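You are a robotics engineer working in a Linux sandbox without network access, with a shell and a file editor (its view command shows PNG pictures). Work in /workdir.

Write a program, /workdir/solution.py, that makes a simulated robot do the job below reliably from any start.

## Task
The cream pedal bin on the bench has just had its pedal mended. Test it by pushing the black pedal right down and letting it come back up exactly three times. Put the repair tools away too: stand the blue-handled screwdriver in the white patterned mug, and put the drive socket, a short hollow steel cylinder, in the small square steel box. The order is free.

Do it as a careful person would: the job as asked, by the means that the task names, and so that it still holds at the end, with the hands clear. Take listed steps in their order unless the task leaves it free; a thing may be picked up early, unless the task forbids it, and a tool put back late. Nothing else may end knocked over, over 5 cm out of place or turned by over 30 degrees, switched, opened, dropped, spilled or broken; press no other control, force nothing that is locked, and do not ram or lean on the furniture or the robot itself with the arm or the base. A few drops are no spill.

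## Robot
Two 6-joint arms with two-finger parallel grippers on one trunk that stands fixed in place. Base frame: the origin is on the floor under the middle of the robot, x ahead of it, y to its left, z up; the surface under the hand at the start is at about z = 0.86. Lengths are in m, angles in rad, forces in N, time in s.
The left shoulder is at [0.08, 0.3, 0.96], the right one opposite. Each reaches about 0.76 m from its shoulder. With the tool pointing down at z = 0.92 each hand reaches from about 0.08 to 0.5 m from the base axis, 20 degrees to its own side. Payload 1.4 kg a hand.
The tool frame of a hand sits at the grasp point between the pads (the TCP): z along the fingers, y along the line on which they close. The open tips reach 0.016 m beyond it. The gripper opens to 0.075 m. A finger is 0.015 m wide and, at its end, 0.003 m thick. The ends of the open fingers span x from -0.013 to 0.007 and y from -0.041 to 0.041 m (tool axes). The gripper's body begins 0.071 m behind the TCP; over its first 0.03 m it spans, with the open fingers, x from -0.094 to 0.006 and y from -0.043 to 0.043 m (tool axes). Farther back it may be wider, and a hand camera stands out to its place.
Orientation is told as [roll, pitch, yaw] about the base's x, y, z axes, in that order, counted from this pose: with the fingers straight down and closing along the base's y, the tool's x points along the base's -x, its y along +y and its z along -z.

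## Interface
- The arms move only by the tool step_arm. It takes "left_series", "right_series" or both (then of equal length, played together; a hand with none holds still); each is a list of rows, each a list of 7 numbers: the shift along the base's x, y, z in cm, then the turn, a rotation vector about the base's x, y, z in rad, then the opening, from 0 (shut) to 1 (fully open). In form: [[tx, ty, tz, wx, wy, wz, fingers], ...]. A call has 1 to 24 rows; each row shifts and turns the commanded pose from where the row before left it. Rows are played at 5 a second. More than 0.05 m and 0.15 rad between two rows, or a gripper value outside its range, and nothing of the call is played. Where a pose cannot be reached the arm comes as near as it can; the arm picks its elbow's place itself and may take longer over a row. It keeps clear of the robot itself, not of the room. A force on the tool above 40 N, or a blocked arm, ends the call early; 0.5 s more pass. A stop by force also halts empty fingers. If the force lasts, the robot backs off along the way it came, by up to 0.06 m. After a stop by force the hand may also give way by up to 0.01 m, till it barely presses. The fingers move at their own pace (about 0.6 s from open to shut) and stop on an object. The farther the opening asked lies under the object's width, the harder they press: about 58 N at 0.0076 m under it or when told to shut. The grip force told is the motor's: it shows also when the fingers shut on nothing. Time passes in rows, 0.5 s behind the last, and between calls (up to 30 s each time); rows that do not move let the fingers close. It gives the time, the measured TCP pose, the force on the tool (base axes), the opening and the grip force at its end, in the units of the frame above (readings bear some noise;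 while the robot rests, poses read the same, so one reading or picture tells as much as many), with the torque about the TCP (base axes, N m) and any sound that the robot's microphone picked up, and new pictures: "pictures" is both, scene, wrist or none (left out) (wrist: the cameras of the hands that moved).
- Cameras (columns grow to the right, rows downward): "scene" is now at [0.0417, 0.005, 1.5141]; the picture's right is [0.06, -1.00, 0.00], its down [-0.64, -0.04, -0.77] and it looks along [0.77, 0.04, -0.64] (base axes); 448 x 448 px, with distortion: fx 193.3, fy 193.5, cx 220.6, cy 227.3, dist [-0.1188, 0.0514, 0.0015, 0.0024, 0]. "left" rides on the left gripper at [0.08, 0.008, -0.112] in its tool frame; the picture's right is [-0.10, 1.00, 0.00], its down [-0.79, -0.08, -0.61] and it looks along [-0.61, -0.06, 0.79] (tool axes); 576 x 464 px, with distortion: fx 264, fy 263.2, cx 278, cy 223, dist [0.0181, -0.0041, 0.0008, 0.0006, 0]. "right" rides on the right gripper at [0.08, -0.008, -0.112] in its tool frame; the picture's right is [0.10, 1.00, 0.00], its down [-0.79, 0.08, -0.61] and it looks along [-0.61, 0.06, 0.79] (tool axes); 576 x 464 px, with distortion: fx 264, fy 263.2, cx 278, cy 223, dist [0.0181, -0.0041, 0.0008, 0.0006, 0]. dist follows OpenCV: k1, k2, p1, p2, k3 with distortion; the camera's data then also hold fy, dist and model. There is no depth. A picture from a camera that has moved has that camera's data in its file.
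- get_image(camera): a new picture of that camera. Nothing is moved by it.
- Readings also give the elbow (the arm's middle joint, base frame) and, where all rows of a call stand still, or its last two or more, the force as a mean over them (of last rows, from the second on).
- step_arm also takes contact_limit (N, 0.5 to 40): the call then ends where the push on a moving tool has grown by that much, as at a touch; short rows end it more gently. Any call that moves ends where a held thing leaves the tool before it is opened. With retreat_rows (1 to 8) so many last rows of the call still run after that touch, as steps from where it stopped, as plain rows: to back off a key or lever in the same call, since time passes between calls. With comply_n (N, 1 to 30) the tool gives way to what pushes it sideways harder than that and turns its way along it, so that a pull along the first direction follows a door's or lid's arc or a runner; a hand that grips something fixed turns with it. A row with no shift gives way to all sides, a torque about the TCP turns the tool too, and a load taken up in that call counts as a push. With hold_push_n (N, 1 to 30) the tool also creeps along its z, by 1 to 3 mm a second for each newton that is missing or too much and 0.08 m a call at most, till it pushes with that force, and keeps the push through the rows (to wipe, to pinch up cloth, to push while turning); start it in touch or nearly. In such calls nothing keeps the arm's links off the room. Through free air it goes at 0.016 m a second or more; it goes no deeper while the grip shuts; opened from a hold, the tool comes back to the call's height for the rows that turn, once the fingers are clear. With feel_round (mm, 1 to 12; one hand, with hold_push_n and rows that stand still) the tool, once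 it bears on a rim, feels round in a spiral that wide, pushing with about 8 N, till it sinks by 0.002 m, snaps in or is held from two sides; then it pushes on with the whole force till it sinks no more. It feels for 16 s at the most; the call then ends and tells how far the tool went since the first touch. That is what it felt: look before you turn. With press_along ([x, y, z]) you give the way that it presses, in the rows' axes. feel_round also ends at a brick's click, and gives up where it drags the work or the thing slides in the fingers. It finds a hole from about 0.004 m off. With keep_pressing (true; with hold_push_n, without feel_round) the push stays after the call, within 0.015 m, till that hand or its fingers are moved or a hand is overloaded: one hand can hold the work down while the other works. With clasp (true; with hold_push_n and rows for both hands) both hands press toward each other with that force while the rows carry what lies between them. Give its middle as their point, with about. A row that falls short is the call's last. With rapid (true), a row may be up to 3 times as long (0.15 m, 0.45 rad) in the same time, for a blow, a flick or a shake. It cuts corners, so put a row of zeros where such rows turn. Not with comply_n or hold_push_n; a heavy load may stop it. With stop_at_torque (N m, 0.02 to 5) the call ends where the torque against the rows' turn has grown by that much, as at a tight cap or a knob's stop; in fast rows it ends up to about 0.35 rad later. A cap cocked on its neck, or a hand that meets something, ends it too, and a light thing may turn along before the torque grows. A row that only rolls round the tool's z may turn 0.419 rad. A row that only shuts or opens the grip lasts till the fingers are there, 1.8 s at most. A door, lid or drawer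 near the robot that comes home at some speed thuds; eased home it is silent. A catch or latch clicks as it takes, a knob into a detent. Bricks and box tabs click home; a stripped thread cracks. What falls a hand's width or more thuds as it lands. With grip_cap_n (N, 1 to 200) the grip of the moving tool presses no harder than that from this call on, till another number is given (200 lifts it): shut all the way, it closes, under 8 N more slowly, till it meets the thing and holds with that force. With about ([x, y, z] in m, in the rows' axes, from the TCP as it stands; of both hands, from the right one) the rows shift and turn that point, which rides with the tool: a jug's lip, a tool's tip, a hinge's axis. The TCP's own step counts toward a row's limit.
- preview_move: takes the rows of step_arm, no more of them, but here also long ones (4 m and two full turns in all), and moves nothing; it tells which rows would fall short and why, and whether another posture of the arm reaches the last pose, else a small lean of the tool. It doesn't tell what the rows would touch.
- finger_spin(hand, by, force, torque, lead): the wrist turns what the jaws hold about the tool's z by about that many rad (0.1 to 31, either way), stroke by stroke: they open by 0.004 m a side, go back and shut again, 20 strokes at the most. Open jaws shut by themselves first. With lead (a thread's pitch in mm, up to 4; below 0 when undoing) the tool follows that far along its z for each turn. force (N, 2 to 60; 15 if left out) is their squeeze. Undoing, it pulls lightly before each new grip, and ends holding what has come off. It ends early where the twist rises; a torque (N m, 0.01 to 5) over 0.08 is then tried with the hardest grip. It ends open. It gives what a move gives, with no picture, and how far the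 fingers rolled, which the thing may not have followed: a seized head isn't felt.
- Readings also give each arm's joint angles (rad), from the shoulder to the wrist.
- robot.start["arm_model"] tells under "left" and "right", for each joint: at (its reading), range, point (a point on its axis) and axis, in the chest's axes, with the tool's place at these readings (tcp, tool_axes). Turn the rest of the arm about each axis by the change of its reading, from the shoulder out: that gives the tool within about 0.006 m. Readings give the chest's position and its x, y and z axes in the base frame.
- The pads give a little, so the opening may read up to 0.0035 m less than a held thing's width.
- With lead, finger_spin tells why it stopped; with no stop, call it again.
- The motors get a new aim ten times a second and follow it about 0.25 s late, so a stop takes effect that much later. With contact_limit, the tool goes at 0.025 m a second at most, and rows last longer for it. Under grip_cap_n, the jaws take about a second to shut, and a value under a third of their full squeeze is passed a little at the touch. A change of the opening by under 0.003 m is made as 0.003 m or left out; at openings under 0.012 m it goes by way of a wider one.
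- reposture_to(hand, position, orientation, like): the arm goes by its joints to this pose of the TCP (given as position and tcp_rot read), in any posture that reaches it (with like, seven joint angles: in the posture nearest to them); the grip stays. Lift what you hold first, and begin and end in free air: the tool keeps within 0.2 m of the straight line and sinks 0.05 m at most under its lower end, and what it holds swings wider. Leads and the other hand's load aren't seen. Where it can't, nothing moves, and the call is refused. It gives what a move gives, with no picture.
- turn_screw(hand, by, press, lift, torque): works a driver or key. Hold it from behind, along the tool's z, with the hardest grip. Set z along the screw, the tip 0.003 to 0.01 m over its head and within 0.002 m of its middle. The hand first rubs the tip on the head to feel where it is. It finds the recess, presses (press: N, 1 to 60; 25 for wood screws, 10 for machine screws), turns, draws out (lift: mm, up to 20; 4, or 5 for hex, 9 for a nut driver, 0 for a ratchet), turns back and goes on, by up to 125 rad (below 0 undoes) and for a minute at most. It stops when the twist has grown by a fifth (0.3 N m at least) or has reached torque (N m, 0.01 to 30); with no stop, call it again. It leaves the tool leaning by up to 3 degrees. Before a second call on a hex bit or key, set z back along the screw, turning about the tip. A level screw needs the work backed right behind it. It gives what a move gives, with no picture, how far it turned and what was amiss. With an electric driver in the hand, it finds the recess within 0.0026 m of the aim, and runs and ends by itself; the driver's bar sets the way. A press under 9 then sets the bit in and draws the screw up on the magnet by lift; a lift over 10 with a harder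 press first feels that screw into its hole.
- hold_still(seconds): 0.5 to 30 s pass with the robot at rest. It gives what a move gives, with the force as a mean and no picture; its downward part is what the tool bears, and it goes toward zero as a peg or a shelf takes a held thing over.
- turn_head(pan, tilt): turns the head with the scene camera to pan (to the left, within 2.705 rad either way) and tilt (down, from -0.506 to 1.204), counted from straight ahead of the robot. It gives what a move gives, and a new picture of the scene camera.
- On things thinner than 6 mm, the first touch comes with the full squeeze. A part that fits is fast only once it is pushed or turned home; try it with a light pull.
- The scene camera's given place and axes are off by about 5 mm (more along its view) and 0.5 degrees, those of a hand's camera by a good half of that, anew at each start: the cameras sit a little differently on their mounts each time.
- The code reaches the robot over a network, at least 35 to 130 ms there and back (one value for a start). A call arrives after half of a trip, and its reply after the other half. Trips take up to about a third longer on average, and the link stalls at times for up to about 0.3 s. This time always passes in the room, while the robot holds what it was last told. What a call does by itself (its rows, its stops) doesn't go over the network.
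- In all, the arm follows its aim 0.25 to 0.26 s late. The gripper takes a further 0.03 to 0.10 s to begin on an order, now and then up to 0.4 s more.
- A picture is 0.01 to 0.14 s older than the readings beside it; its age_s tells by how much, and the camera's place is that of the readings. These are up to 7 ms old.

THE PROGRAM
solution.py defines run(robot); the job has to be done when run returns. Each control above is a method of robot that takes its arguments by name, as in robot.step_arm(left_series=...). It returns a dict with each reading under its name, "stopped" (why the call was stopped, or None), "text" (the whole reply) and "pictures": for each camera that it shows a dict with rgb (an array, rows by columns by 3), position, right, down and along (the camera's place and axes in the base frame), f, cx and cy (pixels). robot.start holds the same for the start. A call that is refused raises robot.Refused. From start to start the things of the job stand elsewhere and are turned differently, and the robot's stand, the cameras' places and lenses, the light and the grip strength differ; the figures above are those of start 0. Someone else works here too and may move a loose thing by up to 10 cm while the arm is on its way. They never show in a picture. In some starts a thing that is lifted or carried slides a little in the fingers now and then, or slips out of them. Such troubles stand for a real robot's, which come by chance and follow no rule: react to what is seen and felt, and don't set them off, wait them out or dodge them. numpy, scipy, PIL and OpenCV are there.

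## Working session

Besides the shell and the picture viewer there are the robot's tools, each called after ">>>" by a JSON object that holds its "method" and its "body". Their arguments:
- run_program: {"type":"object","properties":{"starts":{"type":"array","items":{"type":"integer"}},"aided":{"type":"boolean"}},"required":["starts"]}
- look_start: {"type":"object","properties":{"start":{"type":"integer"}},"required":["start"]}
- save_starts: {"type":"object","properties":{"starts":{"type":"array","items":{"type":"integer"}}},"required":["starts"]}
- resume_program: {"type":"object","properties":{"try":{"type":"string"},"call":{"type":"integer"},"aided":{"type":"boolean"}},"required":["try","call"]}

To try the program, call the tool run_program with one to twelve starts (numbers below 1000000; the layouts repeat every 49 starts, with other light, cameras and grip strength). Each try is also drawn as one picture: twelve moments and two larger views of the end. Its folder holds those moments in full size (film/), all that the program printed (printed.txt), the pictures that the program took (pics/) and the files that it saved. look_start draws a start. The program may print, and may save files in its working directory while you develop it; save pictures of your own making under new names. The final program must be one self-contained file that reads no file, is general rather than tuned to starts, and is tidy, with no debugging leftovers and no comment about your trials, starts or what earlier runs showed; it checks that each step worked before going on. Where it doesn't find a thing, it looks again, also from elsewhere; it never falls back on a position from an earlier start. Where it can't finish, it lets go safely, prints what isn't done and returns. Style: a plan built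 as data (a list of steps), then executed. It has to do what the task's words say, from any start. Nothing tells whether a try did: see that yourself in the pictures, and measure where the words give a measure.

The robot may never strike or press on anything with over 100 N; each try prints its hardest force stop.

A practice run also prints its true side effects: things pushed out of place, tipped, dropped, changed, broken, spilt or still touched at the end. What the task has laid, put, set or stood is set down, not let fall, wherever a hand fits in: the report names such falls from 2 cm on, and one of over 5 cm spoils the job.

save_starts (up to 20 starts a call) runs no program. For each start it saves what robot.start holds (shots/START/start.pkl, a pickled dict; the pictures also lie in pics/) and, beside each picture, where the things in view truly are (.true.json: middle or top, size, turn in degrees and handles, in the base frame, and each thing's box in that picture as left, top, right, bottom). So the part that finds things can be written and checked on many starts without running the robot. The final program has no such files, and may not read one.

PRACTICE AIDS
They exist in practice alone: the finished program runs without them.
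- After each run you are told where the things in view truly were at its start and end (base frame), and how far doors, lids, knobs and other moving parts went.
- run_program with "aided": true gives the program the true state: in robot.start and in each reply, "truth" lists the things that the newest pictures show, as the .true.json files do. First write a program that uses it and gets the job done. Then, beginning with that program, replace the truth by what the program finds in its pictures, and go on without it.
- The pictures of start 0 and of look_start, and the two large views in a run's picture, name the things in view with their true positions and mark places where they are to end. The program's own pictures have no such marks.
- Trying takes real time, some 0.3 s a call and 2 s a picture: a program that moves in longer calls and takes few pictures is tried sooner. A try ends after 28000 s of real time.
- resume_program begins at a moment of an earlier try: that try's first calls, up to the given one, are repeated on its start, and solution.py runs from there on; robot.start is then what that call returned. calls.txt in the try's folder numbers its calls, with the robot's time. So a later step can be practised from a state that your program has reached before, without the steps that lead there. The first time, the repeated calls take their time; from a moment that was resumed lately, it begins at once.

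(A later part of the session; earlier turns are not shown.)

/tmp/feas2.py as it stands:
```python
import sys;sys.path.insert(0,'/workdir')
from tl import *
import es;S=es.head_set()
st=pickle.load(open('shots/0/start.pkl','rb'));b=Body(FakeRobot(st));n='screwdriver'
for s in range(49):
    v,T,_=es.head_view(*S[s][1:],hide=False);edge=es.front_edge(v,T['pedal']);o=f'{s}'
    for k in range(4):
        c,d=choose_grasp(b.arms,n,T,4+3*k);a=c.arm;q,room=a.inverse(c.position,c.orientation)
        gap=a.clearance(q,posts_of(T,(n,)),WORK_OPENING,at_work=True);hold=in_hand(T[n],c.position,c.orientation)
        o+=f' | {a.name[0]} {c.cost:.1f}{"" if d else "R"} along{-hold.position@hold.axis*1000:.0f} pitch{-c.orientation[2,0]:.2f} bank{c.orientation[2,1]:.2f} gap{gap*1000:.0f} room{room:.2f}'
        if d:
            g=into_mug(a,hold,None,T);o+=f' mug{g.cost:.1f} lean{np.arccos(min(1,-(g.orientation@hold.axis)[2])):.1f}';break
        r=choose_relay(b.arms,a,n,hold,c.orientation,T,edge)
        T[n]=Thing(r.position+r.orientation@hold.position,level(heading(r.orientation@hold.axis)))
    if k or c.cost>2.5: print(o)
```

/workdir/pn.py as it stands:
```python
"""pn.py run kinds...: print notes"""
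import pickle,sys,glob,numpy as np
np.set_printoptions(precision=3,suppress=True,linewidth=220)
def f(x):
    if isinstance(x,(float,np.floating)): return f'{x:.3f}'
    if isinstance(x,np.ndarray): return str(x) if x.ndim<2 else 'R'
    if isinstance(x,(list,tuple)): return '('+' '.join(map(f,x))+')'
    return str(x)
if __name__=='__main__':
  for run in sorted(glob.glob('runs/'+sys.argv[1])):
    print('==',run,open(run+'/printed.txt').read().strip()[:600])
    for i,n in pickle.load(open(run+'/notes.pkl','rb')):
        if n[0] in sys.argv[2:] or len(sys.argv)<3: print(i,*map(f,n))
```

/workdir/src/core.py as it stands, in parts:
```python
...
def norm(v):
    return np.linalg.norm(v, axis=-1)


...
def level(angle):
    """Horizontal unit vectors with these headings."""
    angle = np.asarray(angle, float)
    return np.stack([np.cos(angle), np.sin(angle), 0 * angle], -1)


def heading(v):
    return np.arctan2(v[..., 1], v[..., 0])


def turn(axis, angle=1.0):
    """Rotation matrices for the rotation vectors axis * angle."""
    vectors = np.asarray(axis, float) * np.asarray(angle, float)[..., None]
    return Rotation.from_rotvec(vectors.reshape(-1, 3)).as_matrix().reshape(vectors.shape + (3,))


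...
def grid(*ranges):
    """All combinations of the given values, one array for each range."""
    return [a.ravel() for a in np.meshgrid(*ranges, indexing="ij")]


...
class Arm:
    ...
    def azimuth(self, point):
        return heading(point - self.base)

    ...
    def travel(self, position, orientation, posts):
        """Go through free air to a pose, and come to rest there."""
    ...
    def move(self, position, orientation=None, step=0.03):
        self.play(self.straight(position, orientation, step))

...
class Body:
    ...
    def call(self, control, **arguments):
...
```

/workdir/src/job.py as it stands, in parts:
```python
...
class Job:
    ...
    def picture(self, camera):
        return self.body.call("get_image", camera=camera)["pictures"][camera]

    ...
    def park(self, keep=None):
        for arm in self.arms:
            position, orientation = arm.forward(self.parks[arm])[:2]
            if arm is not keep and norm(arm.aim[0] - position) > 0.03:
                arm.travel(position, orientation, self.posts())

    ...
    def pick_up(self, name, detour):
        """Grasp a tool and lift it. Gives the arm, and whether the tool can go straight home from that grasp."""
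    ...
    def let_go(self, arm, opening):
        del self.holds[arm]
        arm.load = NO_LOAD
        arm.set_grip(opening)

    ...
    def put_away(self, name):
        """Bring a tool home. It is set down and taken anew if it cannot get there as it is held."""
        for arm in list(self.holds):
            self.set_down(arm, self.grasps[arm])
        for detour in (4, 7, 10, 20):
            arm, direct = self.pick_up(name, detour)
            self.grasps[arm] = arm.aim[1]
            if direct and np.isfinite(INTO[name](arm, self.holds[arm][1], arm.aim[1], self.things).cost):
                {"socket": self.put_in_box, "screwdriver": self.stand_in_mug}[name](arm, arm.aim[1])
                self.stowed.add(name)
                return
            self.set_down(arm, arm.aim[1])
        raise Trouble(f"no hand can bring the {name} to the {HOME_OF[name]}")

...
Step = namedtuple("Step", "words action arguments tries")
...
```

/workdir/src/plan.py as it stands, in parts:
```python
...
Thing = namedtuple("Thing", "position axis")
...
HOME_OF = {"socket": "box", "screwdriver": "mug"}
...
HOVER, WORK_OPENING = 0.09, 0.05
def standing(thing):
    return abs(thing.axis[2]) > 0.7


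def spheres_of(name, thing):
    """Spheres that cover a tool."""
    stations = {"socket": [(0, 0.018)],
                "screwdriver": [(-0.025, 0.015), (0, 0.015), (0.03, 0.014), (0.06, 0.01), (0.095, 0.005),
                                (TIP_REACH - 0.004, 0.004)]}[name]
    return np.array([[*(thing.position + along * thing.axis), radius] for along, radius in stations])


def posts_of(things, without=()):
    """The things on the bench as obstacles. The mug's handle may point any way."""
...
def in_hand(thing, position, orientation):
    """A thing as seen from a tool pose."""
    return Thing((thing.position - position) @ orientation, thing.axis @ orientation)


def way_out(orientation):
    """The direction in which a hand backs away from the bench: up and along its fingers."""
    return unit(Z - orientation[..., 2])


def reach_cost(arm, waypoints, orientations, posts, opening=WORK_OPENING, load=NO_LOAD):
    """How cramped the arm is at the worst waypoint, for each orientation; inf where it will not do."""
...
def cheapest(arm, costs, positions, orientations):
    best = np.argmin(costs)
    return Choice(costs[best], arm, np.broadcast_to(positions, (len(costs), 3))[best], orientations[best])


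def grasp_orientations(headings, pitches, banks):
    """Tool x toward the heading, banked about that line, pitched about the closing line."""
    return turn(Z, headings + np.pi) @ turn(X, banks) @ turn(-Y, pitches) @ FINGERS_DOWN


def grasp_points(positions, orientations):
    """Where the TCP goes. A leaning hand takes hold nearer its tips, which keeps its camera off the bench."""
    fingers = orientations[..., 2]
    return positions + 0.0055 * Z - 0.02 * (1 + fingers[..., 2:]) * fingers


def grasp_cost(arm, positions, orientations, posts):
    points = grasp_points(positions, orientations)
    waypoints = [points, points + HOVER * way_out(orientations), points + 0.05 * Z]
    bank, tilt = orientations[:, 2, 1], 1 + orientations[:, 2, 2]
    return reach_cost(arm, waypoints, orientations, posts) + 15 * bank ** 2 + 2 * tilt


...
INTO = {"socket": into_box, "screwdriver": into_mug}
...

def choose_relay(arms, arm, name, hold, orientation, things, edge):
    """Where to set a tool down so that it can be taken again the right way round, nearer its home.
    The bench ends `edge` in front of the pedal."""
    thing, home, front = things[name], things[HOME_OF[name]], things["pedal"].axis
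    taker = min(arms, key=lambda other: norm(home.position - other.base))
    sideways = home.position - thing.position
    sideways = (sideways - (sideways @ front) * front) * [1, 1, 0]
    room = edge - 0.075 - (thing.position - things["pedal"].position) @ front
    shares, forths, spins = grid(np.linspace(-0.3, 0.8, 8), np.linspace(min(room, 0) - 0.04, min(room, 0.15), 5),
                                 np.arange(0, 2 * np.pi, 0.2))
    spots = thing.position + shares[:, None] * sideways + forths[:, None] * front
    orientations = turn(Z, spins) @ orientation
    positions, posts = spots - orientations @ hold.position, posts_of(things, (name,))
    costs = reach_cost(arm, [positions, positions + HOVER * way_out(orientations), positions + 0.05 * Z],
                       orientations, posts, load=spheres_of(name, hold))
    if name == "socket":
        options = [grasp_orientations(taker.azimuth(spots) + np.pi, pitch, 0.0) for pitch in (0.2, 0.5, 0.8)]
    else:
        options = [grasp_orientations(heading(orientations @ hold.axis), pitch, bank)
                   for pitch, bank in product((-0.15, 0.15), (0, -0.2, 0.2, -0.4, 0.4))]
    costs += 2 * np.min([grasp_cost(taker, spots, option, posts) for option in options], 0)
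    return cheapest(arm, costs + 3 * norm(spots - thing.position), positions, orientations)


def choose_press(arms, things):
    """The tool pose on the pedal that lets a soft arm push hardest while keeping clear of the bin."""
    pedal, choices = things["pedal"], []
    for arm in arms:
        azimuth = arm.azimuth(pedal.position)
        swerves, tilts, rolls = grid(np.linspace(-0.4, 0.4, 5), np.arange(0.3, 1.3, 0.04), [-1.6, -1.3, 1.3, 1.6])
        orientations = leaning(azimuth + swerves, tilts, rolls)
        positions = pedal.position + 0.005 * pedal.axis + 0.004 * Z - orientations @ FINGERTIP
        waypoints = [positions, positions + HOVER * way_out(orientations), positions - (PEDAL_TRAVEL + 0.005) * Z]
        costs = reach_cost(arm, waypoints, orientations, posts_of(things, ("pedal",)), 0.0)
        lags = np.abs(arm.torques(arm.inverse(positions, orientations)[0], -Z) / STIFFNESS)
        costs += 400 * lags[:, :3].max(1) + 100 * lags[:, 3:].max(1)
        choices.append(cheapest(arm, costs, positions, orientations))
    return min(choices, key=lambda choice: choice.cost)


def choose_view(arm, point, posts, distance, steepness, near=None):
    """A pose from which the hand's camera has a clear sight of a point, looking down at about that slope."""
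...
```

```bash
cd /workdir && python - <<'E'
p='src/plan.py';s=open(p).read()
a=s.index('def choose_relay');b=s.index('def choose_press')
s=s[:a]+'''def choose_relay(arms, arm, name, hold, orientation, things, edge):
    """Where to set a tool down so that it can be taken again and brought home: on the strip between the pedal
    and the edge of the bench, which lies `edge` in front of it, and sideways no farther out than tool and home."""
    thing, home, pedal = things[name], things[HOME_OF[name]], things["pedal"]
    taker, across = min(arms, key=lambda other: norm(home.position - other.base)), np.cross(Z, pedal.axis)
    bounds = (np.array([thing.position, home.position, pedal.position]) - pedal.position) @ across
    sides, forths, spins = grid(np.linspace(bounds.min(), bounds.max(), 9), np.linspace(0.03, edge - 0.07, 6),
                                np.arange(0, 2 * np.pi, 0.2))
    spots = pedal.position + sides[:, None] * across + forths[:, None] * pedal.axis
    spots[:, 2] = thing.position[2]
    orientations = turn(Z, spins) @ orientation
    positions, posts = spots - orientations @ hold.position, posts_of(things, (name,))
    costs = reach_cost(arm, [positions, positions + HOVER * way_out(orientations), positions + 0.05 * Z],
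                       orientations, posts, load=spheres_of(name, hold))
    free, retakes = np.isfinite(costs), []
    if standing(thing):
        headings, options = taker.azimuth(spots[free]) + np.pi, product((0.2, 0.5, 0.8), [0.0])
    else:
        headings = heading(orientations[free] @ hold.axis)
        options = product(np.arange(-0.45, 0.35, 0.15), (0, -0.15, 0.15, -0.3, 0.3))
    for pitch, bank in options:
        model = grasp_orientations(taker.azimuth(home.position) + np.pi, pitch, 0.0)
        lying = thing._replace(axis=thing.axis if standing(thing) else -level(taker.azimuth(home.position)))
        onward = INTO[name](taker, in_hand(lying, grasp_points(thing.position, model), model), model, things).cost
        retakes.append(grasp_cost(taker, spots[free], grasp_orientations(headings, pitch, bank), posts)
                       + 40 * bank ** 2 + min(onward, 10))
    costs[free] += np.minimum(np.min(retakes, 0), 20)
    return cheapest(arm, costs + 3 * norm(spots - thing.position), positions, orientations)


'''+s[b:]
open(p,'w').write(s)
E
export OMP_NUM_THREADS=1 OPENBLAS_NUM_THREADS=1; time python /tmp/feas2.py
```

```text
0 | l 4.2R along-0 pitch0.30 bank0.00 gap58 room0.61 | l 0.7 along-0 pitch-0.15 bank0.00 gap72 room0.29 mug0.5 lean0.0
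4 | l 4.2R along-0 pitch0.15 bank0.10 gap83 room0.61 | l 1.1 along-0 pitch-0.15 bank0.00 gap72 room0.20 mug0.7 lean0.1
5 | l 4.1R along-0 pitch0.15 bank0.00 gap57 room0.66 | l 0.7 along-0 pitch-0.15 bank0.00 gap66 room0.22 mug0.4 lean0.0
6 | r 5.5R along16 pitch0.68 bank0.00 gap25 room0.47 | l 1.0 along-0 pitch-0.30 bank0.00 gap29 room0.28 mug0.5 lean0.0
7 | l 7.0R along0 pitch-0.14 bank0.30 gap12 room0.33 | l 0.7 along-0 pitch-0.15 bank0.00 gap72 room0.46 mug0.4 lean0.0
8 | r 4.3R along-1 pitch0.43 bank0.00 gap66 room0.76 | l 2.8 along-13 pitch-0.43 bank0.10 gap43 room0.32 mug1.2 lean0.2
10 | l 3.4 along-0 pitch-0.15 bank0.20 gap28 room0.52 mug0.4 lean0.0
11 | l 4.1R along-0 pitch0.15 bank0.00 gap85 room0.64 | l 0.7 along-0 pitch-0.15 bank0.00 gap72 room0.23 mug0.4 lean0.0
12 | l 3.1 along0 pitch0.30 bank0.00 gap33 room0.55 mug2.9 lean0.2
13 | l 7.0R along43 pitch-0.29 bank-0.10 gap15 room0.53 | l 1.4 along-0 pitch-0.00 bank0.10 gap38 room0.55 mug0.7 lean0.0
14 | l 3.0 along-0 pitch-0.15 bank0.20 gap66 room0.54 mug0.4 lean0.0
15 | l 4.4R along-0 pitch0.29 bank-0.10 gap40 room0.57 | l 1.2 along-1 pitch-0.43 bank0.00 gap45 room0.28 mug0.6 lean0.0
16 | l 5.1R along4 pitch0.68 bank0.10 gap29 room0.95 | l 3.6 along0 pitch0.29 bank0.10 gap31 room0.52 mug2.9 lean0.2
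17 | l 4.3R along1 pitch0.43 bank0.00 gap56 room0.73 | l 0.6 along0 pitch-0.00 bank0.00 gap83 room0.61 mug0.6 lean0.0
18 | l 4.3R along1 pitch0.43 bank0.00 gap46 room0.50 | l 1.3 along0 pitch0.15 bank0.00 gap40 room0.56 mug1.3 lean0.1
19 | l 4.9R along4 pitch0.68 bank0.00 gap30 room0.47 | l 7.8R along2 pitch0.56 bank-0.10 gap48 room0.47 | l 8.1 along1 pitch0.28 bank-0.30 gap29 room0.44 mug2.8 lean0.2
27 | r 4.1R along-0 pitch0.30 bank0.00 gap83 room0.66 | r 0.7 along-0 pitch-0.15 bank0.00 gap71 room0.30 mug0.4 lean0.0
28 | l 4.3 along0 pitch0.30 bank0.00 gap16 room0.54 mug3.0 lean0.2
31 | l 4.1R along-0 pitch0.15 bank0.00 gap36 room0.66 | l 0.7 along-0 pitch-0.15 bank0.00 gap32 room0.27 mug0.5 lean0.0
32 | l 6.0R along12 pitch-0.29 bank0.10 gap16 room0.57 | l 3.1 along0 pitch0.15 bank-0.10 gap16 room0.61 mug1.3 lean0.1
35 | l 3.1 along-1 pitch-0.43 bank0.10 gap43 room0.38 mug1.7 lean0.2
37 | l 3.0 along-0 pitch-0.00 bank-0.20 gap78 room0.61 mug0.6 lean0.0
41 | l 4.6R along2 pitch0.56 bank0.00 gap49 room0.55 | l 1.3 along0 pitch0.15 bank0.00 gap85 room0.56 mug1.3 lean0.1
48 | l 4.0R along-0 pitch0.15 bank0.00 gap85 room0.66 | l 0.8 along0 pitch-0.00 bank0.00 gap83 room0.36 mug0.6 lean0.0
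real	0m18.777s
user	0m18.366s
sys	0m0.495s
```

```bash
cd /workdir && python - <<'E'
p='src/plan.py';s=open(p).read()
s=s.replace('''        model = grasp_orientations(taker.azimuth(home.position) + np.pi, pitch, 0.0)
        lying = thing._replace(axis=thing.axis if standing(thing) else -level(taker.azimuth(home.position)))
        onward = INTO[name](taker, in_hand(lying, grasp_points(thing.position, model), model), model, things).cost
''','''        model = grasp_orientations(0.0, pitch, 0.0)
        held = in_hand(Thing(0 * X, Z if standing(thing) else X), grasp_points(0 * X, model), model)
        onward = INTO[name](taker, held, model, things).cost
''').replace("edge - 0.07, 6","edge - 0.065, 6")
open(p,'w').write(s)
p='src/job.py';s=open(p).read()
s=s.replace("(4, 7, 10, 20)","(4, 9, 20)")
open(p,'w').write(s)
E
cat > src/extra.py <<'E'

def spill(self):
    arm,_=self.pick_up("socket",4)
    self.grasps[arm]=arm.aim[1]
    p=self.things["socket"].position;out=level(arm.azimuth(p))
    R=turn(np.cross(out,Z),1.0)@arm.aim[1]
    arm.travel(p+0.075*Z+0.03*out,R,self.posts())
    self.let_go(arm,0.06)
    self.body.call("hold_still",seconds=3)
    arm.move(arm.aim[0]+0.05*Z);self.park()
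    r=self.body.call("get_image",camera="scene")
    c=[np.array(t["centre"]) for t in r["truth"] if "socket" in t["name"] and "centre" in t]
    print([t for t in r["truth"] if "socket" in t["name"] and "centre" in t])
    if c and c[0][2]>0.8:
        for d,st in((0.3,0.9),(0.2,1.1),(0.16,0.7)):
            v=choose_view(arm,c[0],self.posts(),d,st);arm.travel(v.position,v.orientation,self.posts());self.picture(arm.name)
PLAN=PLAN[:2]+[Step("spill",spill,(),1)]
E
python build.py dev; python pn.py '025*' boxed | grep boxed
```

```text
1241 lines
27 boxed ((0.598 [ 0.464 -0.149  0.878] R))
28 boxed ((0.654 [ 0.593 -0.284  0.889] R))
26 boxed ((0.480 [0.533 0.143 0.881] R))
27 boxed ((0.545 [ 0.33  -0.664  0.881] R))
27 boxed ((0.579 [ 0.587 -0.229  0.878] R))
29 boxed ((0.555 [ 0.55  -0.303  0.876] R))
```

>>> {"method": "run_program", "body": {"starts": [1,17,21,30,45], "aided": true}}

```text
start 1: the program ran to its end; ended at 44 s after 28 calls; force stops 0; side effects: none; picture: runs/027_start1/film.png
truly, at the start (base frame, m): pedal middle [0.64, -0.05, 0.899], turned to -0.0 degrees (shut 0.0, open 6.0); 70 mm blue screwdriver middle [0.405, 0.162, 0.873], turned -134.0 degrees; site mug top [0.694, 0.135, 0.866], turned 5.0 degrees; 19 mm drive socket middle [0.465, -0.283, 0.875], turned 54.0 degrees; steel back box top [0.625, -0.297, 0.863], turned -166.0 degrees; steel back box middle [0.625, -0.297, 0.872], turned -166.0 degrees; stud finder middle [0.41, 0.57, 0.874], turned -80.0 degrees; voltage pen middle [0.701, -0.388, 0.87], turned 85.0 degrees; patterned mug middle [0.713, 0.136, 0.913], turned 5.0 degrees
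truly, at the end (base frame, m): pedal middle [0.64, -0.05, 0.899], turned to -0.0 degrees (shut 0.0, open 6.0); 70 mm blue screwdriver middle [0.405, 0.162, 0.873], turned -134.0 degrees; site mug top [0.694, 0.135, 0.866], turned 5.0 degrees; 19 mm drive socket middle [0.418, -0.281, 0.872], turned 124.0 degrees; steel back box top [0.625, -0.297, 0.863], turned -166.0 degrees; stud finder middle [0.41, 0.57, 0.874], turned -80.0 degrees; steel back box middle [0.625, -0.297, 0.872], turned -166.0 degrees; voltage pen middle [0.701, -0.388, 0.87], turned 85.0 degrees; voltage pen switch middle [0.696, -0.441, 0.884], turned to -0.0 degrees (shut 0.0, open 40.0); line laser middle [0.53, 0.87, 0.97], turned -90.0 degrees
truly, parts that move: pedal turns from 0 (shut) to 6 (open) degrees: -0 at the start, -0 to -0 on the way, -0 at the end; voltage pen switch turns from 0 (shut) to 40 (open) degrees: -0 at the start, -0 to -0 on the way, -0 at the end; pedal bin lid turns from 0 (shut) to 94 (open) degrees: -0 at the start, -0 to -0 on the way, -0 at the end
[{'name': '19 mm drive socket', 'centre': [0.418, -0.281, 0.872], 'size': [0.027, 0.027, 0.03], 'yaw': 124.0, 'tilt': 90, 'foot_top_z': [0.855, 0.89]}]
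All done.

start 17: the program ran to its end; ended at 53 s after 30 calls; force stops 0; side effects: none; picture: runs/027_start17/film.png
truly, at the start (base frame, m): pedal middle [0.644, 0.15, 0.899], turned to -0.0 degrees (shut 0.0, open 6.0); 70 mm blue screwdriver middle [0.519, 0.317, 0.873], turned 169.0 degrees; site mug top [0.77, 0.364, 0.866], turned 61.0 degrees; 19 mm drive socket middle [0.567, 0.029, 0.875], turned 86.0 degrees; steel back box top [0.571, -0.13, 0.863], turned -30.0 degrees; steel back box middle [0.571, -0.13, 0.872], turned -30.0 degrees; voltage pen middle [0.705, -0.188, 0.87], turned 85.0 degrees; patterned mug middle [0.779, 0.38, 0.913], turned 61.0 degrees; pedal bin middle [0.794, 0.15, 1.032], turned -90.0 degrees
truly, at the end (base frame, m): pedal middle [0.644, 0.15, 0.899], turned to -0.0 degrees (shut 0.0, open 6.0); 70 mm blue screwdriver middle [0.519, 0.317, 0.873], turned 169.0 degrees; site mug top [0.77, 0.364, 0.866], turned 61.0 degrees; 19 mm drive socket middle [0.522, 0.019, 0.872], turned 119.0 degrees; steel back box top [0.571, -0.13, 0.863], turned -30.0 degrees; steel back box middle [0.571, -0.13, 0.872], turned -30.0 degrees; voltage pen middle [0.705, -0.188, 0.87], turned 85.0 degrees; stud finder middle [0.41, 0.77, 0.874], turned -80.0 degrees; pedal bin middle [0.794, 0.15, 1.032], turned -90.0 degrees; pedal bin lid middle [0.793, 0.15, 1.223], turned to -0.0 degrees (shut 0.0, open 94.0)
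truly, parts that move: pedal turns from 0 (shut) to 6 (open) degrees: -0 at the start, -0 to -0 on the way, -0 at the end; pedal bin lid turns from 0 (shut) to 94 (open) degrees: -0 at the start, -0 to -0 on the way, -0 at the end; stud finder switch turns from 0 (shut) to 40 (open) degrees: -0 at the start, -0 to -0 on the way, -0 at the end
[{'name': '19 mm drive socket', 'centre': [0.522, 0.019, 0.872], 'size': [0.027, 0.027, 0.03], 'yaw': 119.0, 'tilt': 90, 'foot_top_z': [0.855, 0.89]}]
All done.

start 21: the program ran to its end; ended at 49 s after 27 calls; force stops 0; side effects: none; picture: runs/027_start21/film.png
truly, at the start (base frame, m): pedal middle [0.609, 0.05, 0.899], turned to -0.0 degrees (shut 0.0, open 6.0); 70 mm blue screwdriver middle [0.453, 0.251, 0.873], turned 48.0 degrees; 19 mm drive socket middle [0.549, -0.184, 0.875], turned 104.0 degrees; steel back box top [0.49, -0.285, 0.863], turned -169.0 degrees; steel back box middle [0.49, -0.285, 0.872], turned -169.0 degrees; voltage pen middle [0.67, -0.288, 0.87], turned 85.0 degrees; patterned mug middle [0.746, 0.337, 0.913], turned -159.0 degrees; pedal bin middle [0.759, 0.05, 1.032], turned -90.0 degrees
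truly, at the end (base frame, m): pedal middle [0.609, 0.05, 0.899], turned to -0.0 degrees (shut 0.0, open 6.0); 70 mm blue screwdriver middle [0.453, 0.251, 0.873], turned 48.0 degrees; site mug top [0.763, 0.344, 0.866], turned -159.0 degrees; 19 mm drive socket middle [0.554, -0.167, 0.872], turned 109.0 degrees; steel back box middle [0.49, -0.285, 0.872], turned -169.0 degrees; stud finder switch middle [0.408, 0.67, 0.893], turned to -0.0 degrees (shut 0.0, open 40.0); voltage pen middle [0.67, -0.288, 0.87], turned 85.0 degrees; stud finder middle [0.41, 0.67, 0.874], turned -80.0 degrees; voltage pen switch middle [0.665, -0.341, 0.884], turned to -0.0 degrees (shut 0.0, open 40.0); pedal bin middle [0.759, 0.05, 1.032], turned -90.0 degrees; pedal bin lid middle [0.758, 0.05, 1.223], turned to -0.0 degrees (shut 0.0, open 94.0)
truly, parts that move: pedal turns from 0 (shut) to 6 (open) degrees: -0 at the start, -0 to -0 on the way, -0 at the end; stud finder switch turns from 0 (shut) to 40 (open) degrees: -0 at the start, -0 to -0 on the way, -0 at the end; pedal bin lid turns from 0 (shut) to 94 (open) degrees: -0 at the start, -0 to -0 on the way, -0 at the end; voltage pen switch turns from 0 (shut) to 40 (open) degrees: -0 at the start, -0 to -0 on the way, -0 at the end
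[{'name': '19 mm drive socket', 'centre': [0.554, -0.167, 0.872], 'size': [0.027, 0.027, 0.03], 'yaw': 109.0, 'tilt': 90, 'foot_top_z': [0.855, 0.89]}]
All done.

start 30: the program ran to its end; ended at 33 s after 18 calls; force stops 0; side effects: none; picture: runs/027_start30/film.png
truly, at the start (base frame, m): pedal middle [0.559, 0.05, 0.899], turned to -0.0 degrees (shut 0.0, open 6.0); 70 mm blue screwdriver middle [0.448, 0.214, 0.873], turned -142.0 degrees; 19 mm drive socket middle [0.424, -0.037, 0.875], turned 86.0 degrees; steel back box top [0.512, -0.151, 0.863], turned -24.0 degrees; steel back box middle [0.512, -0.151, 0.872], turned -24.0 degrees; voltage pen middle [0.62, -0.288, 0.87], turned 85.0 degrees; patterned mug middle [0.697, 0.277, 0.913], turned 18.0 degrees; pedal bin middle [0.709, 0.05, 1.032], turned -90.0 degrees
truly, at the end (base frame, m): pedal middle [0.559, 0.05, 0.899], turned to -0.0 degrees (shut 0.0, open 6.0); 70 mm blue screwdriver middle [0.448, 0.214, 0.873], turned -142.0 degrees; 19 mm drive socket middle [0.404, -0.042, 0.875], turned 89.0 degrees; steel back box top [0.512, -0.151, 0.863], turned -24.0 degrees; stud finder middle [0.41, 0.67, 0.874], turned -80.0 degrees
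truly, parts that move: pedal turns from 0 (shut) to 6 (open) degrees: -0 at the start, -0 to -0 on the way, -0 at the end; pedal bin lid turns from 0 (shut) to 94 (open) degrees: -0 at the start, -0 to -0 on the way, -0 at the end; stud finder switch turns from 0 (shut) to 40 (open) degrees: -0 at the start, -0 to -0 on the way, -0 at the end
spill: the fingers did not get the socket
Not done: spill

start 45: the program ran to its end; ended at 50 s after 28 calls; force stops 0; side effects: none; picture: runs/027_start45/film.png
truly, at the start (base frame, m): pedal middle [0.62, 0.05, 0.899], turned to -0.0 degrees (shut 0.0, open 6.0); 70 mm blue screwdriver middle [0.476, 0.224, 0.873], turned 64.0 degrees; site mug top [0.735, 0.28, 0.866], turned 137.0 degrees; 19 mm drive socket middle [0.484, -0.097, 0.875], turned -92.0 degrees; steel back box top [0.585, -0.306, 0.863], turned -12.0 degrees; steel back box middle [0.585, -0.306, 0.872], turned -12.0 degrees; voltage pen middle [0.681, -0.288, 0.87], turned 85.0 degrees; patterned mug middle [0.721, 0.293, 0.913], turned 137.0 degrees; pedal bin middle [0.77, 0.05, 1.032], turned -90.0 degrees
truly, at the end (base frame, m): pedal middle [0.62, 0.05, 0.899], turned to -0.0 degrees (shut 0.0, open 6.0); 70 mm blue screwdriver middle [0.476, 0.224, 0.873], turned 64.0 degrees; site mug top [0.735, 0.28, 0.866], turned 137.0 degrees; 19 mm drive socket middle [0.468, -0.111, 0.875], turned -50.0 degrees; steel back box top [0.585, -0.306, 0.863], turned -12.0 degrees; steel back box middle [0.585, -0.306, 0.872], turned -12.0 degrees; stud finder middle [0.41, 0.67, 0.874], turned -80.0 degrees; voltage pen middle [0.681, -0.288, 0.87], turned 85.0 degrees; voltage pen switch middle [0.676, -0.341, 0.884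], turned to -0.0 degrees (shut 0.0, open 40.0); pedal bin middle [0.77, 0.05, 1.032], turned -90.0 degrees
truly, parts that move: pedal turns from 0 (shut) to 6 (open) degrees: -0 at the start, -0 to -0 on the way, -0 at the end; pedal bin lid turns from 0 (shut) to 94 (open) degrees: -0 at the start, -0 to -0 on the way, -0 at the end; voltage pen switch turns from 0 (shut) to 40 (open) degrees: -0 at the start, -0 to -0 on the way, -0 at the end
[{'name': '19 mm drive socket', 'centre': [0.468, -0.111, 0.875], 'size': [0.027, 0.027, 0.03], 'yaw': -50.0, 'tilt': 180, 'foot_top_z': [0.86, 0.89]}]
All done.
```

```bash
cd /workdir; ls; wc -l src/*.py; cat build.py; cat src/extra.py
```

```text
__pycache__
bench0.pkl
build.py
cam.py
dev.py
dump.py
dump2.py
es.py
extra
gmask.pkl
gt.py
kin.py
map0.pkl
mkmap.py
mkmap2.py
pics
pn.py
rec.py
reg.py
runs
sheet.py
shots
solution.py
src
start0
tl.py
tr.py
viz
vz.py
  340 src/core.py
   17 src/extra.py
  374 src/job.py
  206 src/plan.py
  282 src/vision.py
 1219 total
"""python build.py [dev]: join src/ into solution.py"""
import sys,re
dev='dev' in sys.argv
out=''
for n in ['core','plan','vision','job']:
    s=open(f'/workdir/src/{n}.py').read()
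    s=re.sub(r'^from \w+ import \*  # dev\n','',s)
    out+=s+'\n'
if not dev: out=''.join(l for l in out.splitlines(True) if not l.rstrip().endswith('# dev'))
out=out.rstrip()+'\n'
if dev:
    out+='''

import pickle
class Rec:
    def __init__(s,robot):
        s._r=robot;s.start=robot.start;s.Refused=robot.Refused;s.LOG=[]
    def __getattr__(s,n):
        f=getattr(s._r,n)
        def g(**k):
            r=f(**k);s.LOG.append(dict(control=n,args=k,reply=r,tag=None));return r
        return g
def plain(x):
    if isinstance(x,Arm): return x.name
    if isinstance(x,(tuple,list)): return [plain(v) for v in x]
    return x
real_run=run
def run(robot):
    global REC
    REC=Rec(robot)
    try: real_run(REC)
    finally:
        pickle.dump((REC.start,REC.LOG),open('log.pkl','wb'));pickle.dump(plain(NOTES),open('notes.pkl','wb'))
'''
    import os
    if os.path.exists('/workdir/src/extra.py'): out+=open('/workdir/src/extra.py').read()
open('/workdir/solution.py','w').write(out)
compile(out,'solution.py','exec');print(len(out.splitlines()),'lines')

def spill(self):
    arm,_=self.pick_up("socket",4)
    self.grasps[arm]=arm.aim[1]
    p=self.things["socket"].position;out=level(arm.azimuth(p))
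    R=turn(np.cross(out,Z),1.0)@arm.aim[1]
    arm.travel(p+0.075*Z+0.03*out,R,self.posts())
    self.let_go(arm,0.06)
    self.body.call("hold_still",seconds=3)
    arm.move(arm.aim[0]+0.05*Z);self.park()
    r=self.body.call("get_image",camera="scene")
    c=[np.array(t["centre"]) for t in r["truth"] if "socket" in t["name"] and "centre" in t]
    print([t for t in r["truth"] if "socket" in t["name"] and "centre" in t])
    if c and c[0][2]>0.8:
        for d,st in((0.3,0.9),(0.2,1.1),(0.16,0.7)):
            v=choose_view(arm,c[0],self.posts(),d,st);arm.travel(v.position,v.orientation,self.posts());self.picture(arm.name)
PLAN=PLAN[:2]+[Step("spill",spill,(),1)]
```

```bash
cd /workdir; cat src/core.py
```

```text
"""Put the socket and the screwdriver away, then test the bin's pedal three times.

The head camera finds the things roughly. The hand's camera then places each one
relative to the fingers, by fitting its known outline. Heights are found by touch.
PLAN, at the end of the file, lists the steps.
"""
from collections import namedtuple
from itertools import product

import cv2
import numpy as np
from scipy.spatial.transform import Rotation

NOTES = []  # dev
def note(*a): NOTES.append((len(REC.LOG), a))  # dev
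# ---------------------------------------------------------------- geometry

TABLE = 0.86
X, Y, Z = np.eye(3)
FINGERS_DOWN = np.diag([-1.0, 1.0, -1.0])

# An obstacle, as an upright cylinder. Where something may stick out of it, only the
# share `trust` of a sideways gap counts.
Post = namedtuple("Post", "x y radius top trust", defaults=[1.0])


class Trouble(Exception):
    """A step did not come out as expected."""


def norm(v):
    return np.linalg.norm(v, axis=-1)


def unit(v):
    return v / (norm(v)[..., None] + 1e-12)


def level(angle):
    """Horizontal unit vectors with these headings."""
    angle = np.asarray(angle, float)
    return np.stack([np.cos(angle), np.sin(angle), 0 * angle], -1)


def heading(v):
    return np.arctan2(v[..., 1], v[..., 0])


def turn(axis, angle=1.0):
    """Rotation matrices for the rotation vectors axis * angle."""
    vectors = np.asarray(axis, float) * np.asarray(angle, float)[..., None]
    return Rotation.from_rotvec(vectors.reshape(-1, 3)).as_matrix().reshape(vectors.shape + (3,))


def turn_between(first, second):
    """The rotation vector that takes one orientation to the other."""
    return Rotation.from_matrix(second @ first.T).as_rotvec()


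def leaning(azimuth, tilt, roll=0.0):
    """Tool orientation with the fingers tilted from straight down toward an azimuth."""
    return turn(Z, azimuth) @ turn(-Y, tilt) @ FINGERS_DOWN @ turn(Z, roll)


def grid(*ranges):
    """All combinations of the given values, one array for each range."""
    return [a.ravel() for a in np.meshgrid(*ranges, indexing="ij")]


def gap_to(posts, centres, radii):
    """Least distance from spheres to the posts."""
    gap = np.full(centres.shape[:-2], 1.0)
    for post in posts:
        side = (np.hypot(centres[..., 0] - post.x, centres[..., 1] - post.y) - post.radius - radii) * post.trust
        gap = np.minimum(gap, np.maximum(side, centres[..., 2] - post.top - radii).min(-1))
    return gap


# ---------------------------------------------------------------- the arms

SHOULDER_PLACE = np.array([0.06, 0.3, 0.96])
SHOULDER, UPPER_ARM, WRIST, HAND, HAND_OFFSET = 0.02, 0.264, 0.074, 0.1663, 0.044
FOREARM, FOREARM_BEND = np.hypot(0.245, 0.06), np.arctan2(0.06, 0.245)
JOINT_LOW = np.array([-2.583, -1.536, 0.035, -1.536, 0.035, -2.06])
JOINT_HIGH = np.array([3.019, 2.06, 3.054, 1.536, 3.107, 2.06])
LEAST_BEND = 0.3  # with a straighter elbow the arm no longer follows its command
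STIFFNESS = np.array([80.0, 80.0, 80.0, 10.0, 10.0, 10.0])  # N m / rad
ARM_LAG, WRIST_LAG = 0.165, 0.075  # rad; a joint that lags by 0.2 counts as blocked
PUSH = 18.5  # N
FULL_OPENING = 0.075
FINGERTIP = np.array([0.0, 0.0, 0.015])
HAND_CAMERA = np.array([0.08, 0.0, -0.112])

# Spheres (x, y, z, radius) in the tool frame; a finger's y counts from its pad.
FINGER_SPHERES = np.array([[-0.002, 0.0, 0.009, 0.007], [-0.005, 0.002, -0.018, 0.009],
                           [-0.006, 0.008, -0.04, 0.012], [-0.03, 0.008, -0.045, 0.012],
                           [-0.005, 0.02, -0.06, 0.013], [-0.045, 0.02, -0.06, 0.013]])
BODY_SPHERES = np.array([[x, y, -0.09, 0.025] for x, y in product((-0.016, -0.044, -0.072), (-0.022, 0.022))]
                        + [[-0.044, 0, -0.125, 0.036], [-0.044, 0, -0.166, 0.04],
                           [0.035, 0, -0.12, 0.016], [*HAND_CAMERA, 0.02]])
NO_LOAD = np.zeros((0, 4))


class Arm:
    """Kinematics of one arm, and its moves. `aim` mirrors the commanded pose."""

    def __init__(self, body, name):
        self.body, self.name = body, name
        self.side = 1.0 if name == "left" else -1.0
        self.base = SHOULDER_PLACE * [1, self.side, 1]
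        self.aim = self.pose
        self.grip = min(self.opening / FULL_OPENING, 1.0)
        self.load = NO_LOAD
        self.in_step = True

    @property
    def pose(self):
        state = self.body.state
        turned = Rotation.from_euler("xyz", state[self.name + "_tcp_rot"]).as_matrix()
        return np.array(state[self.name + "_position"]), turned @ FINGERS_DOWN

    @property
    def opening(self):
        return self.body.state[self.name + "_opening"]

    @property
    def lowest_tip(self):
        position, orientation = self.pose
        return position[2] + min(orientation[2] @ corner for corner in product(
            (-0.008, 0.006), (-self.opening / 2, self.opening / 2), (0.016,)))

    def azimuth(self, point):
        return heading(point - self.base)

    def forward(self, q):
        """Tool position and orientation, and the places of elbow and wrist."""
        q = np.asarray(q, float)
        out = level(-self.side * q[..., 0])
        across = np.cross(Z, out)

        def along(angle):
            return np.sin(angle)[..., None] * out + np.cos(angle)[..., None] * Z

        pitch = q[..., 1] + q[..., 2] + q[..., 3]
        elbow = self.base + SHOULDER * out + UPPER_ARM * along(q[..., 1])
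        wrist = elbow + FOREARM * along(q[..., 1] + q[..., 2] - FOREARM_BEND)
        yaw, roll = self.side * (q[..., 4:5] - np.pi / 2), -self.side * q[..., 5:6]
        z = np.cos(yaw) * along(pitch) + np.sin(yaw) * across
        y = np.cos(yaw) * across - np.sin(yaw) * along(pitch)
        x = along(pitch + np.pi / 2)
        x, y = np.cos(roll) * x + np.sin(roll) * y, np.cos(roll) * y - np.sin(roll) * x
        position = wrist + WRIST * along(pitch) + HAND * z + HAND_OFFSET * x
        return position, np.stack([x, y, z], -1), elbow, wrist

    def inverse(self, position, orientation):
        """Joint angles, and how far they stay from their limits (below 0: out of reach)."""
        x, z = orientation[..., 0], orientation[..., 2]
        centre = position - HAND * z - HAND_OFFSET * x - self.base
        out = level(heading(centre))
        across = np.cross(Z, out)
        yaw = np.arcsin(np.clip((z * across).sum(-1), -1, 1))
        pitch = (np.arctan2((z * out).sum(-1), z[..., 2]) + np.pi / 2) % (2 * np.pi) - np.pi / 2
        sin, cos = np.sin(pitch), np.cos(pitch)
        far, high = (centre * out).sum(-1) - SHOULDER - WRIST * sin, centre[..., 2] - WRIST * cos
        fold = (far ** 2 + high ** 2 - UPPER_ARM ** 2 - FOREARM ** 2) / (2 * UPPER_ARM * FOREARM)
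        bend = np.arccos(np.clip(fold, -1, 1))
        lift = np.arctan2(far, high) - np.arctan2(FOREARM * np.sin(bend), UPPER_ARM + FOREARM * np.cos(bend))
        ahead = sin[..., None] * out + cos[..., None] * Z
        x0 = cos[..., None] * out - sin[..., None] * Z
        y0 = np.cos(yaw)[..., None] * across - np.sin(yaw)[..., None] * ahead
        roll = np.arctan2((x * y0).sum(-1), (x * x0).sum(-1))
        q = np.stack([-self.side * heading(centre), lift, bend + FOREARM_BEND, pitch - lift - bend - FOREARM_BEND,
                      np.pi / 2 + self.side * yaw, -self.side * roll], -1)
        room = np.minimum(q - JOINT_LOW, JOINT_HIGH - q).min(-1)
        return q, np.minimum(room, np.where(fold < 1, bend, 1 - fold) - LEAST_BEND)

    def torques(self, q, force):
        """Joint torques that make the fingertips push with this force."""
        nudged = np.asarray(q)[..., None, :] + 1e-4 * np.vstack([np.zeros(6), np.eye(6)])
        position, orientation, _, _ = self.forward(nudged)
        tips = position + orientation @ FINGERTIP
        return ((tips[..., 1:, :] - tips[..., :1, :]) @ force) / 1e-4

    def clearance(self, q, posts, opening=None, load=None, at_work=False):
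        """Least gap to the bench and the posts. At work, fingers and load may touch the bench."""
        position, orientation, elbow, wrist = self.forward(q)
        finger = FINGER_SPHERES + [0, (self.grip * FULL_OPENING if opening is None else opening) / 2, 0, 0]
        spheres = np.vstack([BODY_SPHERES, finger, finger * [1, -1, 1, 1], self.load if load is None else load])
        hand = position[..., None, :] + spheres[:, :3] @ np.swapaxes(orientation, -1, -2)
        centres = np.concatenate([np.stack([elbow, (elbow + wrist) / 2, wrist], -2), hand], -2)
        radii = np.r_[0.05, 0.04, 0.04, spheres[:, 3]]
        height = (centres[..., 2] - TABLE - radii)[..., :3 + len(BODY_SPHERES) if at_work else None]
        return np.minimum(gap_to(posts, centres, radii), height.min(-1))

    def rows(self, poses):
        """step_arm rows that lead from the commanded pose through the given ones."""
        poses = [self.aim] + list(poses)
        return [[*map(float, (b[0] - a[0]) * 100), *map(float, turn_between(a[1], b[1])), float(self.grip)]
                for a, b in zip(poses, poses[1:])]

    def play(self, poses):
        self.body.play({self: poses})

    def straight(self, position, orientation=None, step=0.03):
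        """Poses along a straight line from the commanded pose."""
        start, turned = self.aim
        swing = np.zeros(3) if orientation is None else turn_between(turned, orientation)
        count = int(max(norm(position - start) / step, norm(swing) / 0.12)) + 1
        return [(start + (position - start) * k, turn(swing, k) @ turned) for k in np.arange(1, count + 1) / count]

    def swing(self, corners, step=0.045):
        """Poses along straight joint moves from the commanded pose through the corners."""
        corners = [self.inverse(*self.aim)[0], *corners]
        fine = np.vstack([np.linspace(a, b, 80) for a, b in zip(corners, corners[1:])])
        position, orientation, _, _ = self.forward(fine)
        turned = Rotation.from_matrix(orientation[1:] @ np.swapaxes(orientation[:-1], 1, 2)).magnitude()
        effort = np.r_[0, np.cumsum(np.maximum(norm(np.diff(position, axis=0)) / step, turned / (3 * step)))]
        marks = np.linspace(0, effort[-1], int(effort[-1]) + 2)[1:]
        q = np.stack([np.interp(marks, effort, angles) for angles in fine.T], -1)
        return list(zip(*self.forward(q)[:2]))

    def route(self, goal, posts):
        """Corners of a short joint path that keeps clear, and low while something is held."""
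        start = self.inverse(*self.aim)[0]
        random = np.random.default_rng(0)
        spread = random.random((400, 1, 1)) * [0.3, 0.6, 0.6, 0.6, 0.2, 0.3]
        vias = start + (goal - start) * np.array([[0.2], [0.8]]) + spread * random.normal(size=(400, 2, 6))
        corners = np.concatenate([np.tile(start, (400, 1, 1)), vias.clip(JOINT_LOW + 0.05, JOINT_HIGH - 0.05),
                                  np.tile(goal, (400, 1, 1))], 1)
        corners[0, 1:3] = start + (goal - start) * np.array([[0.2], [0.8]])
        paths = np.concatenate([np.linspace(corners[:, k], corners[:, k + 1], n, axis=1)
                                for k, n in enumerate((6, 14, 6))], 1)
        gaps = self.clearance(paths, posts)
        position, orientation, _, _ = self.forward(paths)
        travelled = norm(np.diff(position, axis=1)).cumsum(1)
        ends = np.minimum(gaps[:, :1] + 0.3 * travelled, gaps[:, -1:] + 0.3 * (travelled[:, -1:] - travelled))
        squeeze = np.maximum(np.minimum(ends, 0.04) - gaps[:, 1:], 0).max(1)
        astray = (norm(self.inverse(position, orientation)[0] - paths) > 0.01).any(1) | (position[..., 0] < 0).any(1)
        cost = norm(np.diff(paths, axis=1)).sum(1) + 2 * travelled[:, -1] + 150 * squeeze + 100 * astray
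        cost += 10 * position[..., 2].mean(1) * bool(len(self.load))
        best = cost.argmin()
        if gaps[best].min() < min(gaps[0, 0], gaps[0, -1], 0.015) - 0.008:
            raise Trouble(f"the {self.name} arm finds no clear way")
        return corners[best, 1:]

    def travel(self, position, orientation, posts):
        """Go through free air to a pose, and come to rest there."""
        goal, room = self.inverse(position, orientation)
        if room < 0:
            raise Trouble(f"the {self.name} arm cannot reach there")
        self.get_in_step()
        poses = self.swing(self.route(goal, posts), 0.035 if len(self.load) else 0.045)
        self.play(poses + poses[-1:])

    def move(self, position, orientation=None, step=0.03):
        self.play(self.straight(position, orientation, step))

    def glide(self, position, orientation, step=0.02):
        """Go straight to a pose nearby. The joints are soft, so the command keeps its lead over the reading."""
        poses = self.straight(position + self.aim[0] - self.pose[0], orientation, step)
        self.play(poses + poses[-1:])

    def settle(self, position, across):
        """Shift the command until the reading lies on the line through a position along `across`."""
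        for _ in range(2):
            error = np.cross(across, np.cross(position - self.pose[0], across))
            if norm(error) > 0.003:
                self.move(self.aim[0] + error * min(1.0, 0.015 / norm(error)))

    def lower(self, goal, down, early, late):
        """Go down until the tool stops following, and ease off. It may meet something from `early` before
        the goal on, and goes no farther than `late` beyond it. Gives whether it has met something."""
        lost = 0.0
        while (left := (goal - self.pose[0]) @ down) > -late:
            stride = 0.006 if lost else np.clip(left - 0.6 * early, 0.006, 0.03)
            self.move(self.aim[0] + stride * down, step=max(stride / 3.9, 0.0035))
            missed = stride - left + (goal - self.pose[0]) @ down
            stuck, lost = lost > 0, lost + missed if missed > 0.4 * stride else 0.0
            note("lower", stride, missed, (goal - self.pose[0]) @ down)  # dev
            if stuck and lost > 0.009:
                self.move(self.aim[0] - (lost - 0.003) * down)
                if left > early:
                    raise Trouble(f"the {self.name} hand is stopped {left:.3f} m too high")
                return True
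        return False

    def bear_down(self, depth, effort):
        """From a touch, push something down by a depth and keep it there, in one call. The command leads the joints
        by what they give. The push leans outward to spare the wrist, which may lag far only while the call lasts."""
        position, orientation = self.pose
        rows = np.arange(1, 25)
        depths = depth * np.interp(rows, [0, 5, 10, 16], [0, 0.1, 0.4, 1])
        way = self.inverse(position - depths[:, None] * Z, orientation)[0]
        gives = self.torques(way, 0.27 * level(-self.side * way[0, 0]) - Z) / STIFFNESS  # rad for each newton
        force = effort * min(PUSH, ARM_LAG / np.abs(gives[-1, :3]).max())
        held = min(0.4 * force, WRIST_LAG / np.abs(gives[-1, 3:]).max())
        forces = np.interp(rows, [0, 5, 16, 19, 24], [0, 0.65 * force, force, force, held])
        note("stroke", force, held, way[0], force * gives[-1])  # dev
        self.play(list(zip(*self.forward(way + forces[:, None] * gives)[:2])))

        self.grip = opening / FULL_OPENING
        self.play([self.aim] * 2)

    def get_in_step(self):
        """After a stop the commanded pose is known only roughly; in free air, set it anew."""
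        if not self.in_step:
            position, orientation = self.pose
            angles = Rotation.from_matrix(orientation @ FINGERS_DOWN).as_euler("xyz")
            self.body.call("reposture_to", hand=self.name, position=position.tolist(), orientation=angles.tolist())
            self.aim, self.in_step = (position, orientation), True


class Body:
    """The link to the robot, with its latest readings."""

    def __init__(self, robot):
        self.robot, self.state, self.sounds = robot, dict(robot.start), ""
        self.arms = [Arm(self, "left"), Arm(self, "right")]

    def call(self, control, **arguments):
        try:
            reply = getattr(self.robot, control)(**arguments)
        except self.robot.Refused as refusal:
            raise Trouble(f"{control} was refused: {refusal}") from None
        self.state.update(reply)
        self.sounds += str(reply.get("heard") or "")
        return reply

    def play(self, moves):
        """Lead each of the given arms through its list of poses, all at once."""
        for first in range(0, max(map(len, moves.values())), 24):
            count = min(24, max(map(len, moves.values())) - first)
            parts = {arm: (poses + poses[-1:] * (first + count))[first:first + count] for arm, poses in moves.items()}
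            reply = self.call("step_arm", **{arm.name + "_series": arm.rows(poses) for arm, poses in parts.items()})
            for arm, poses in parts.items():
                arm.aim = arm.pose if reply["stopped"] else poses[-1]
                arm.in_step &= not reply["stopped"]
            if reply["stopped"]:
                raise Trouble(reply["stopped"])
```

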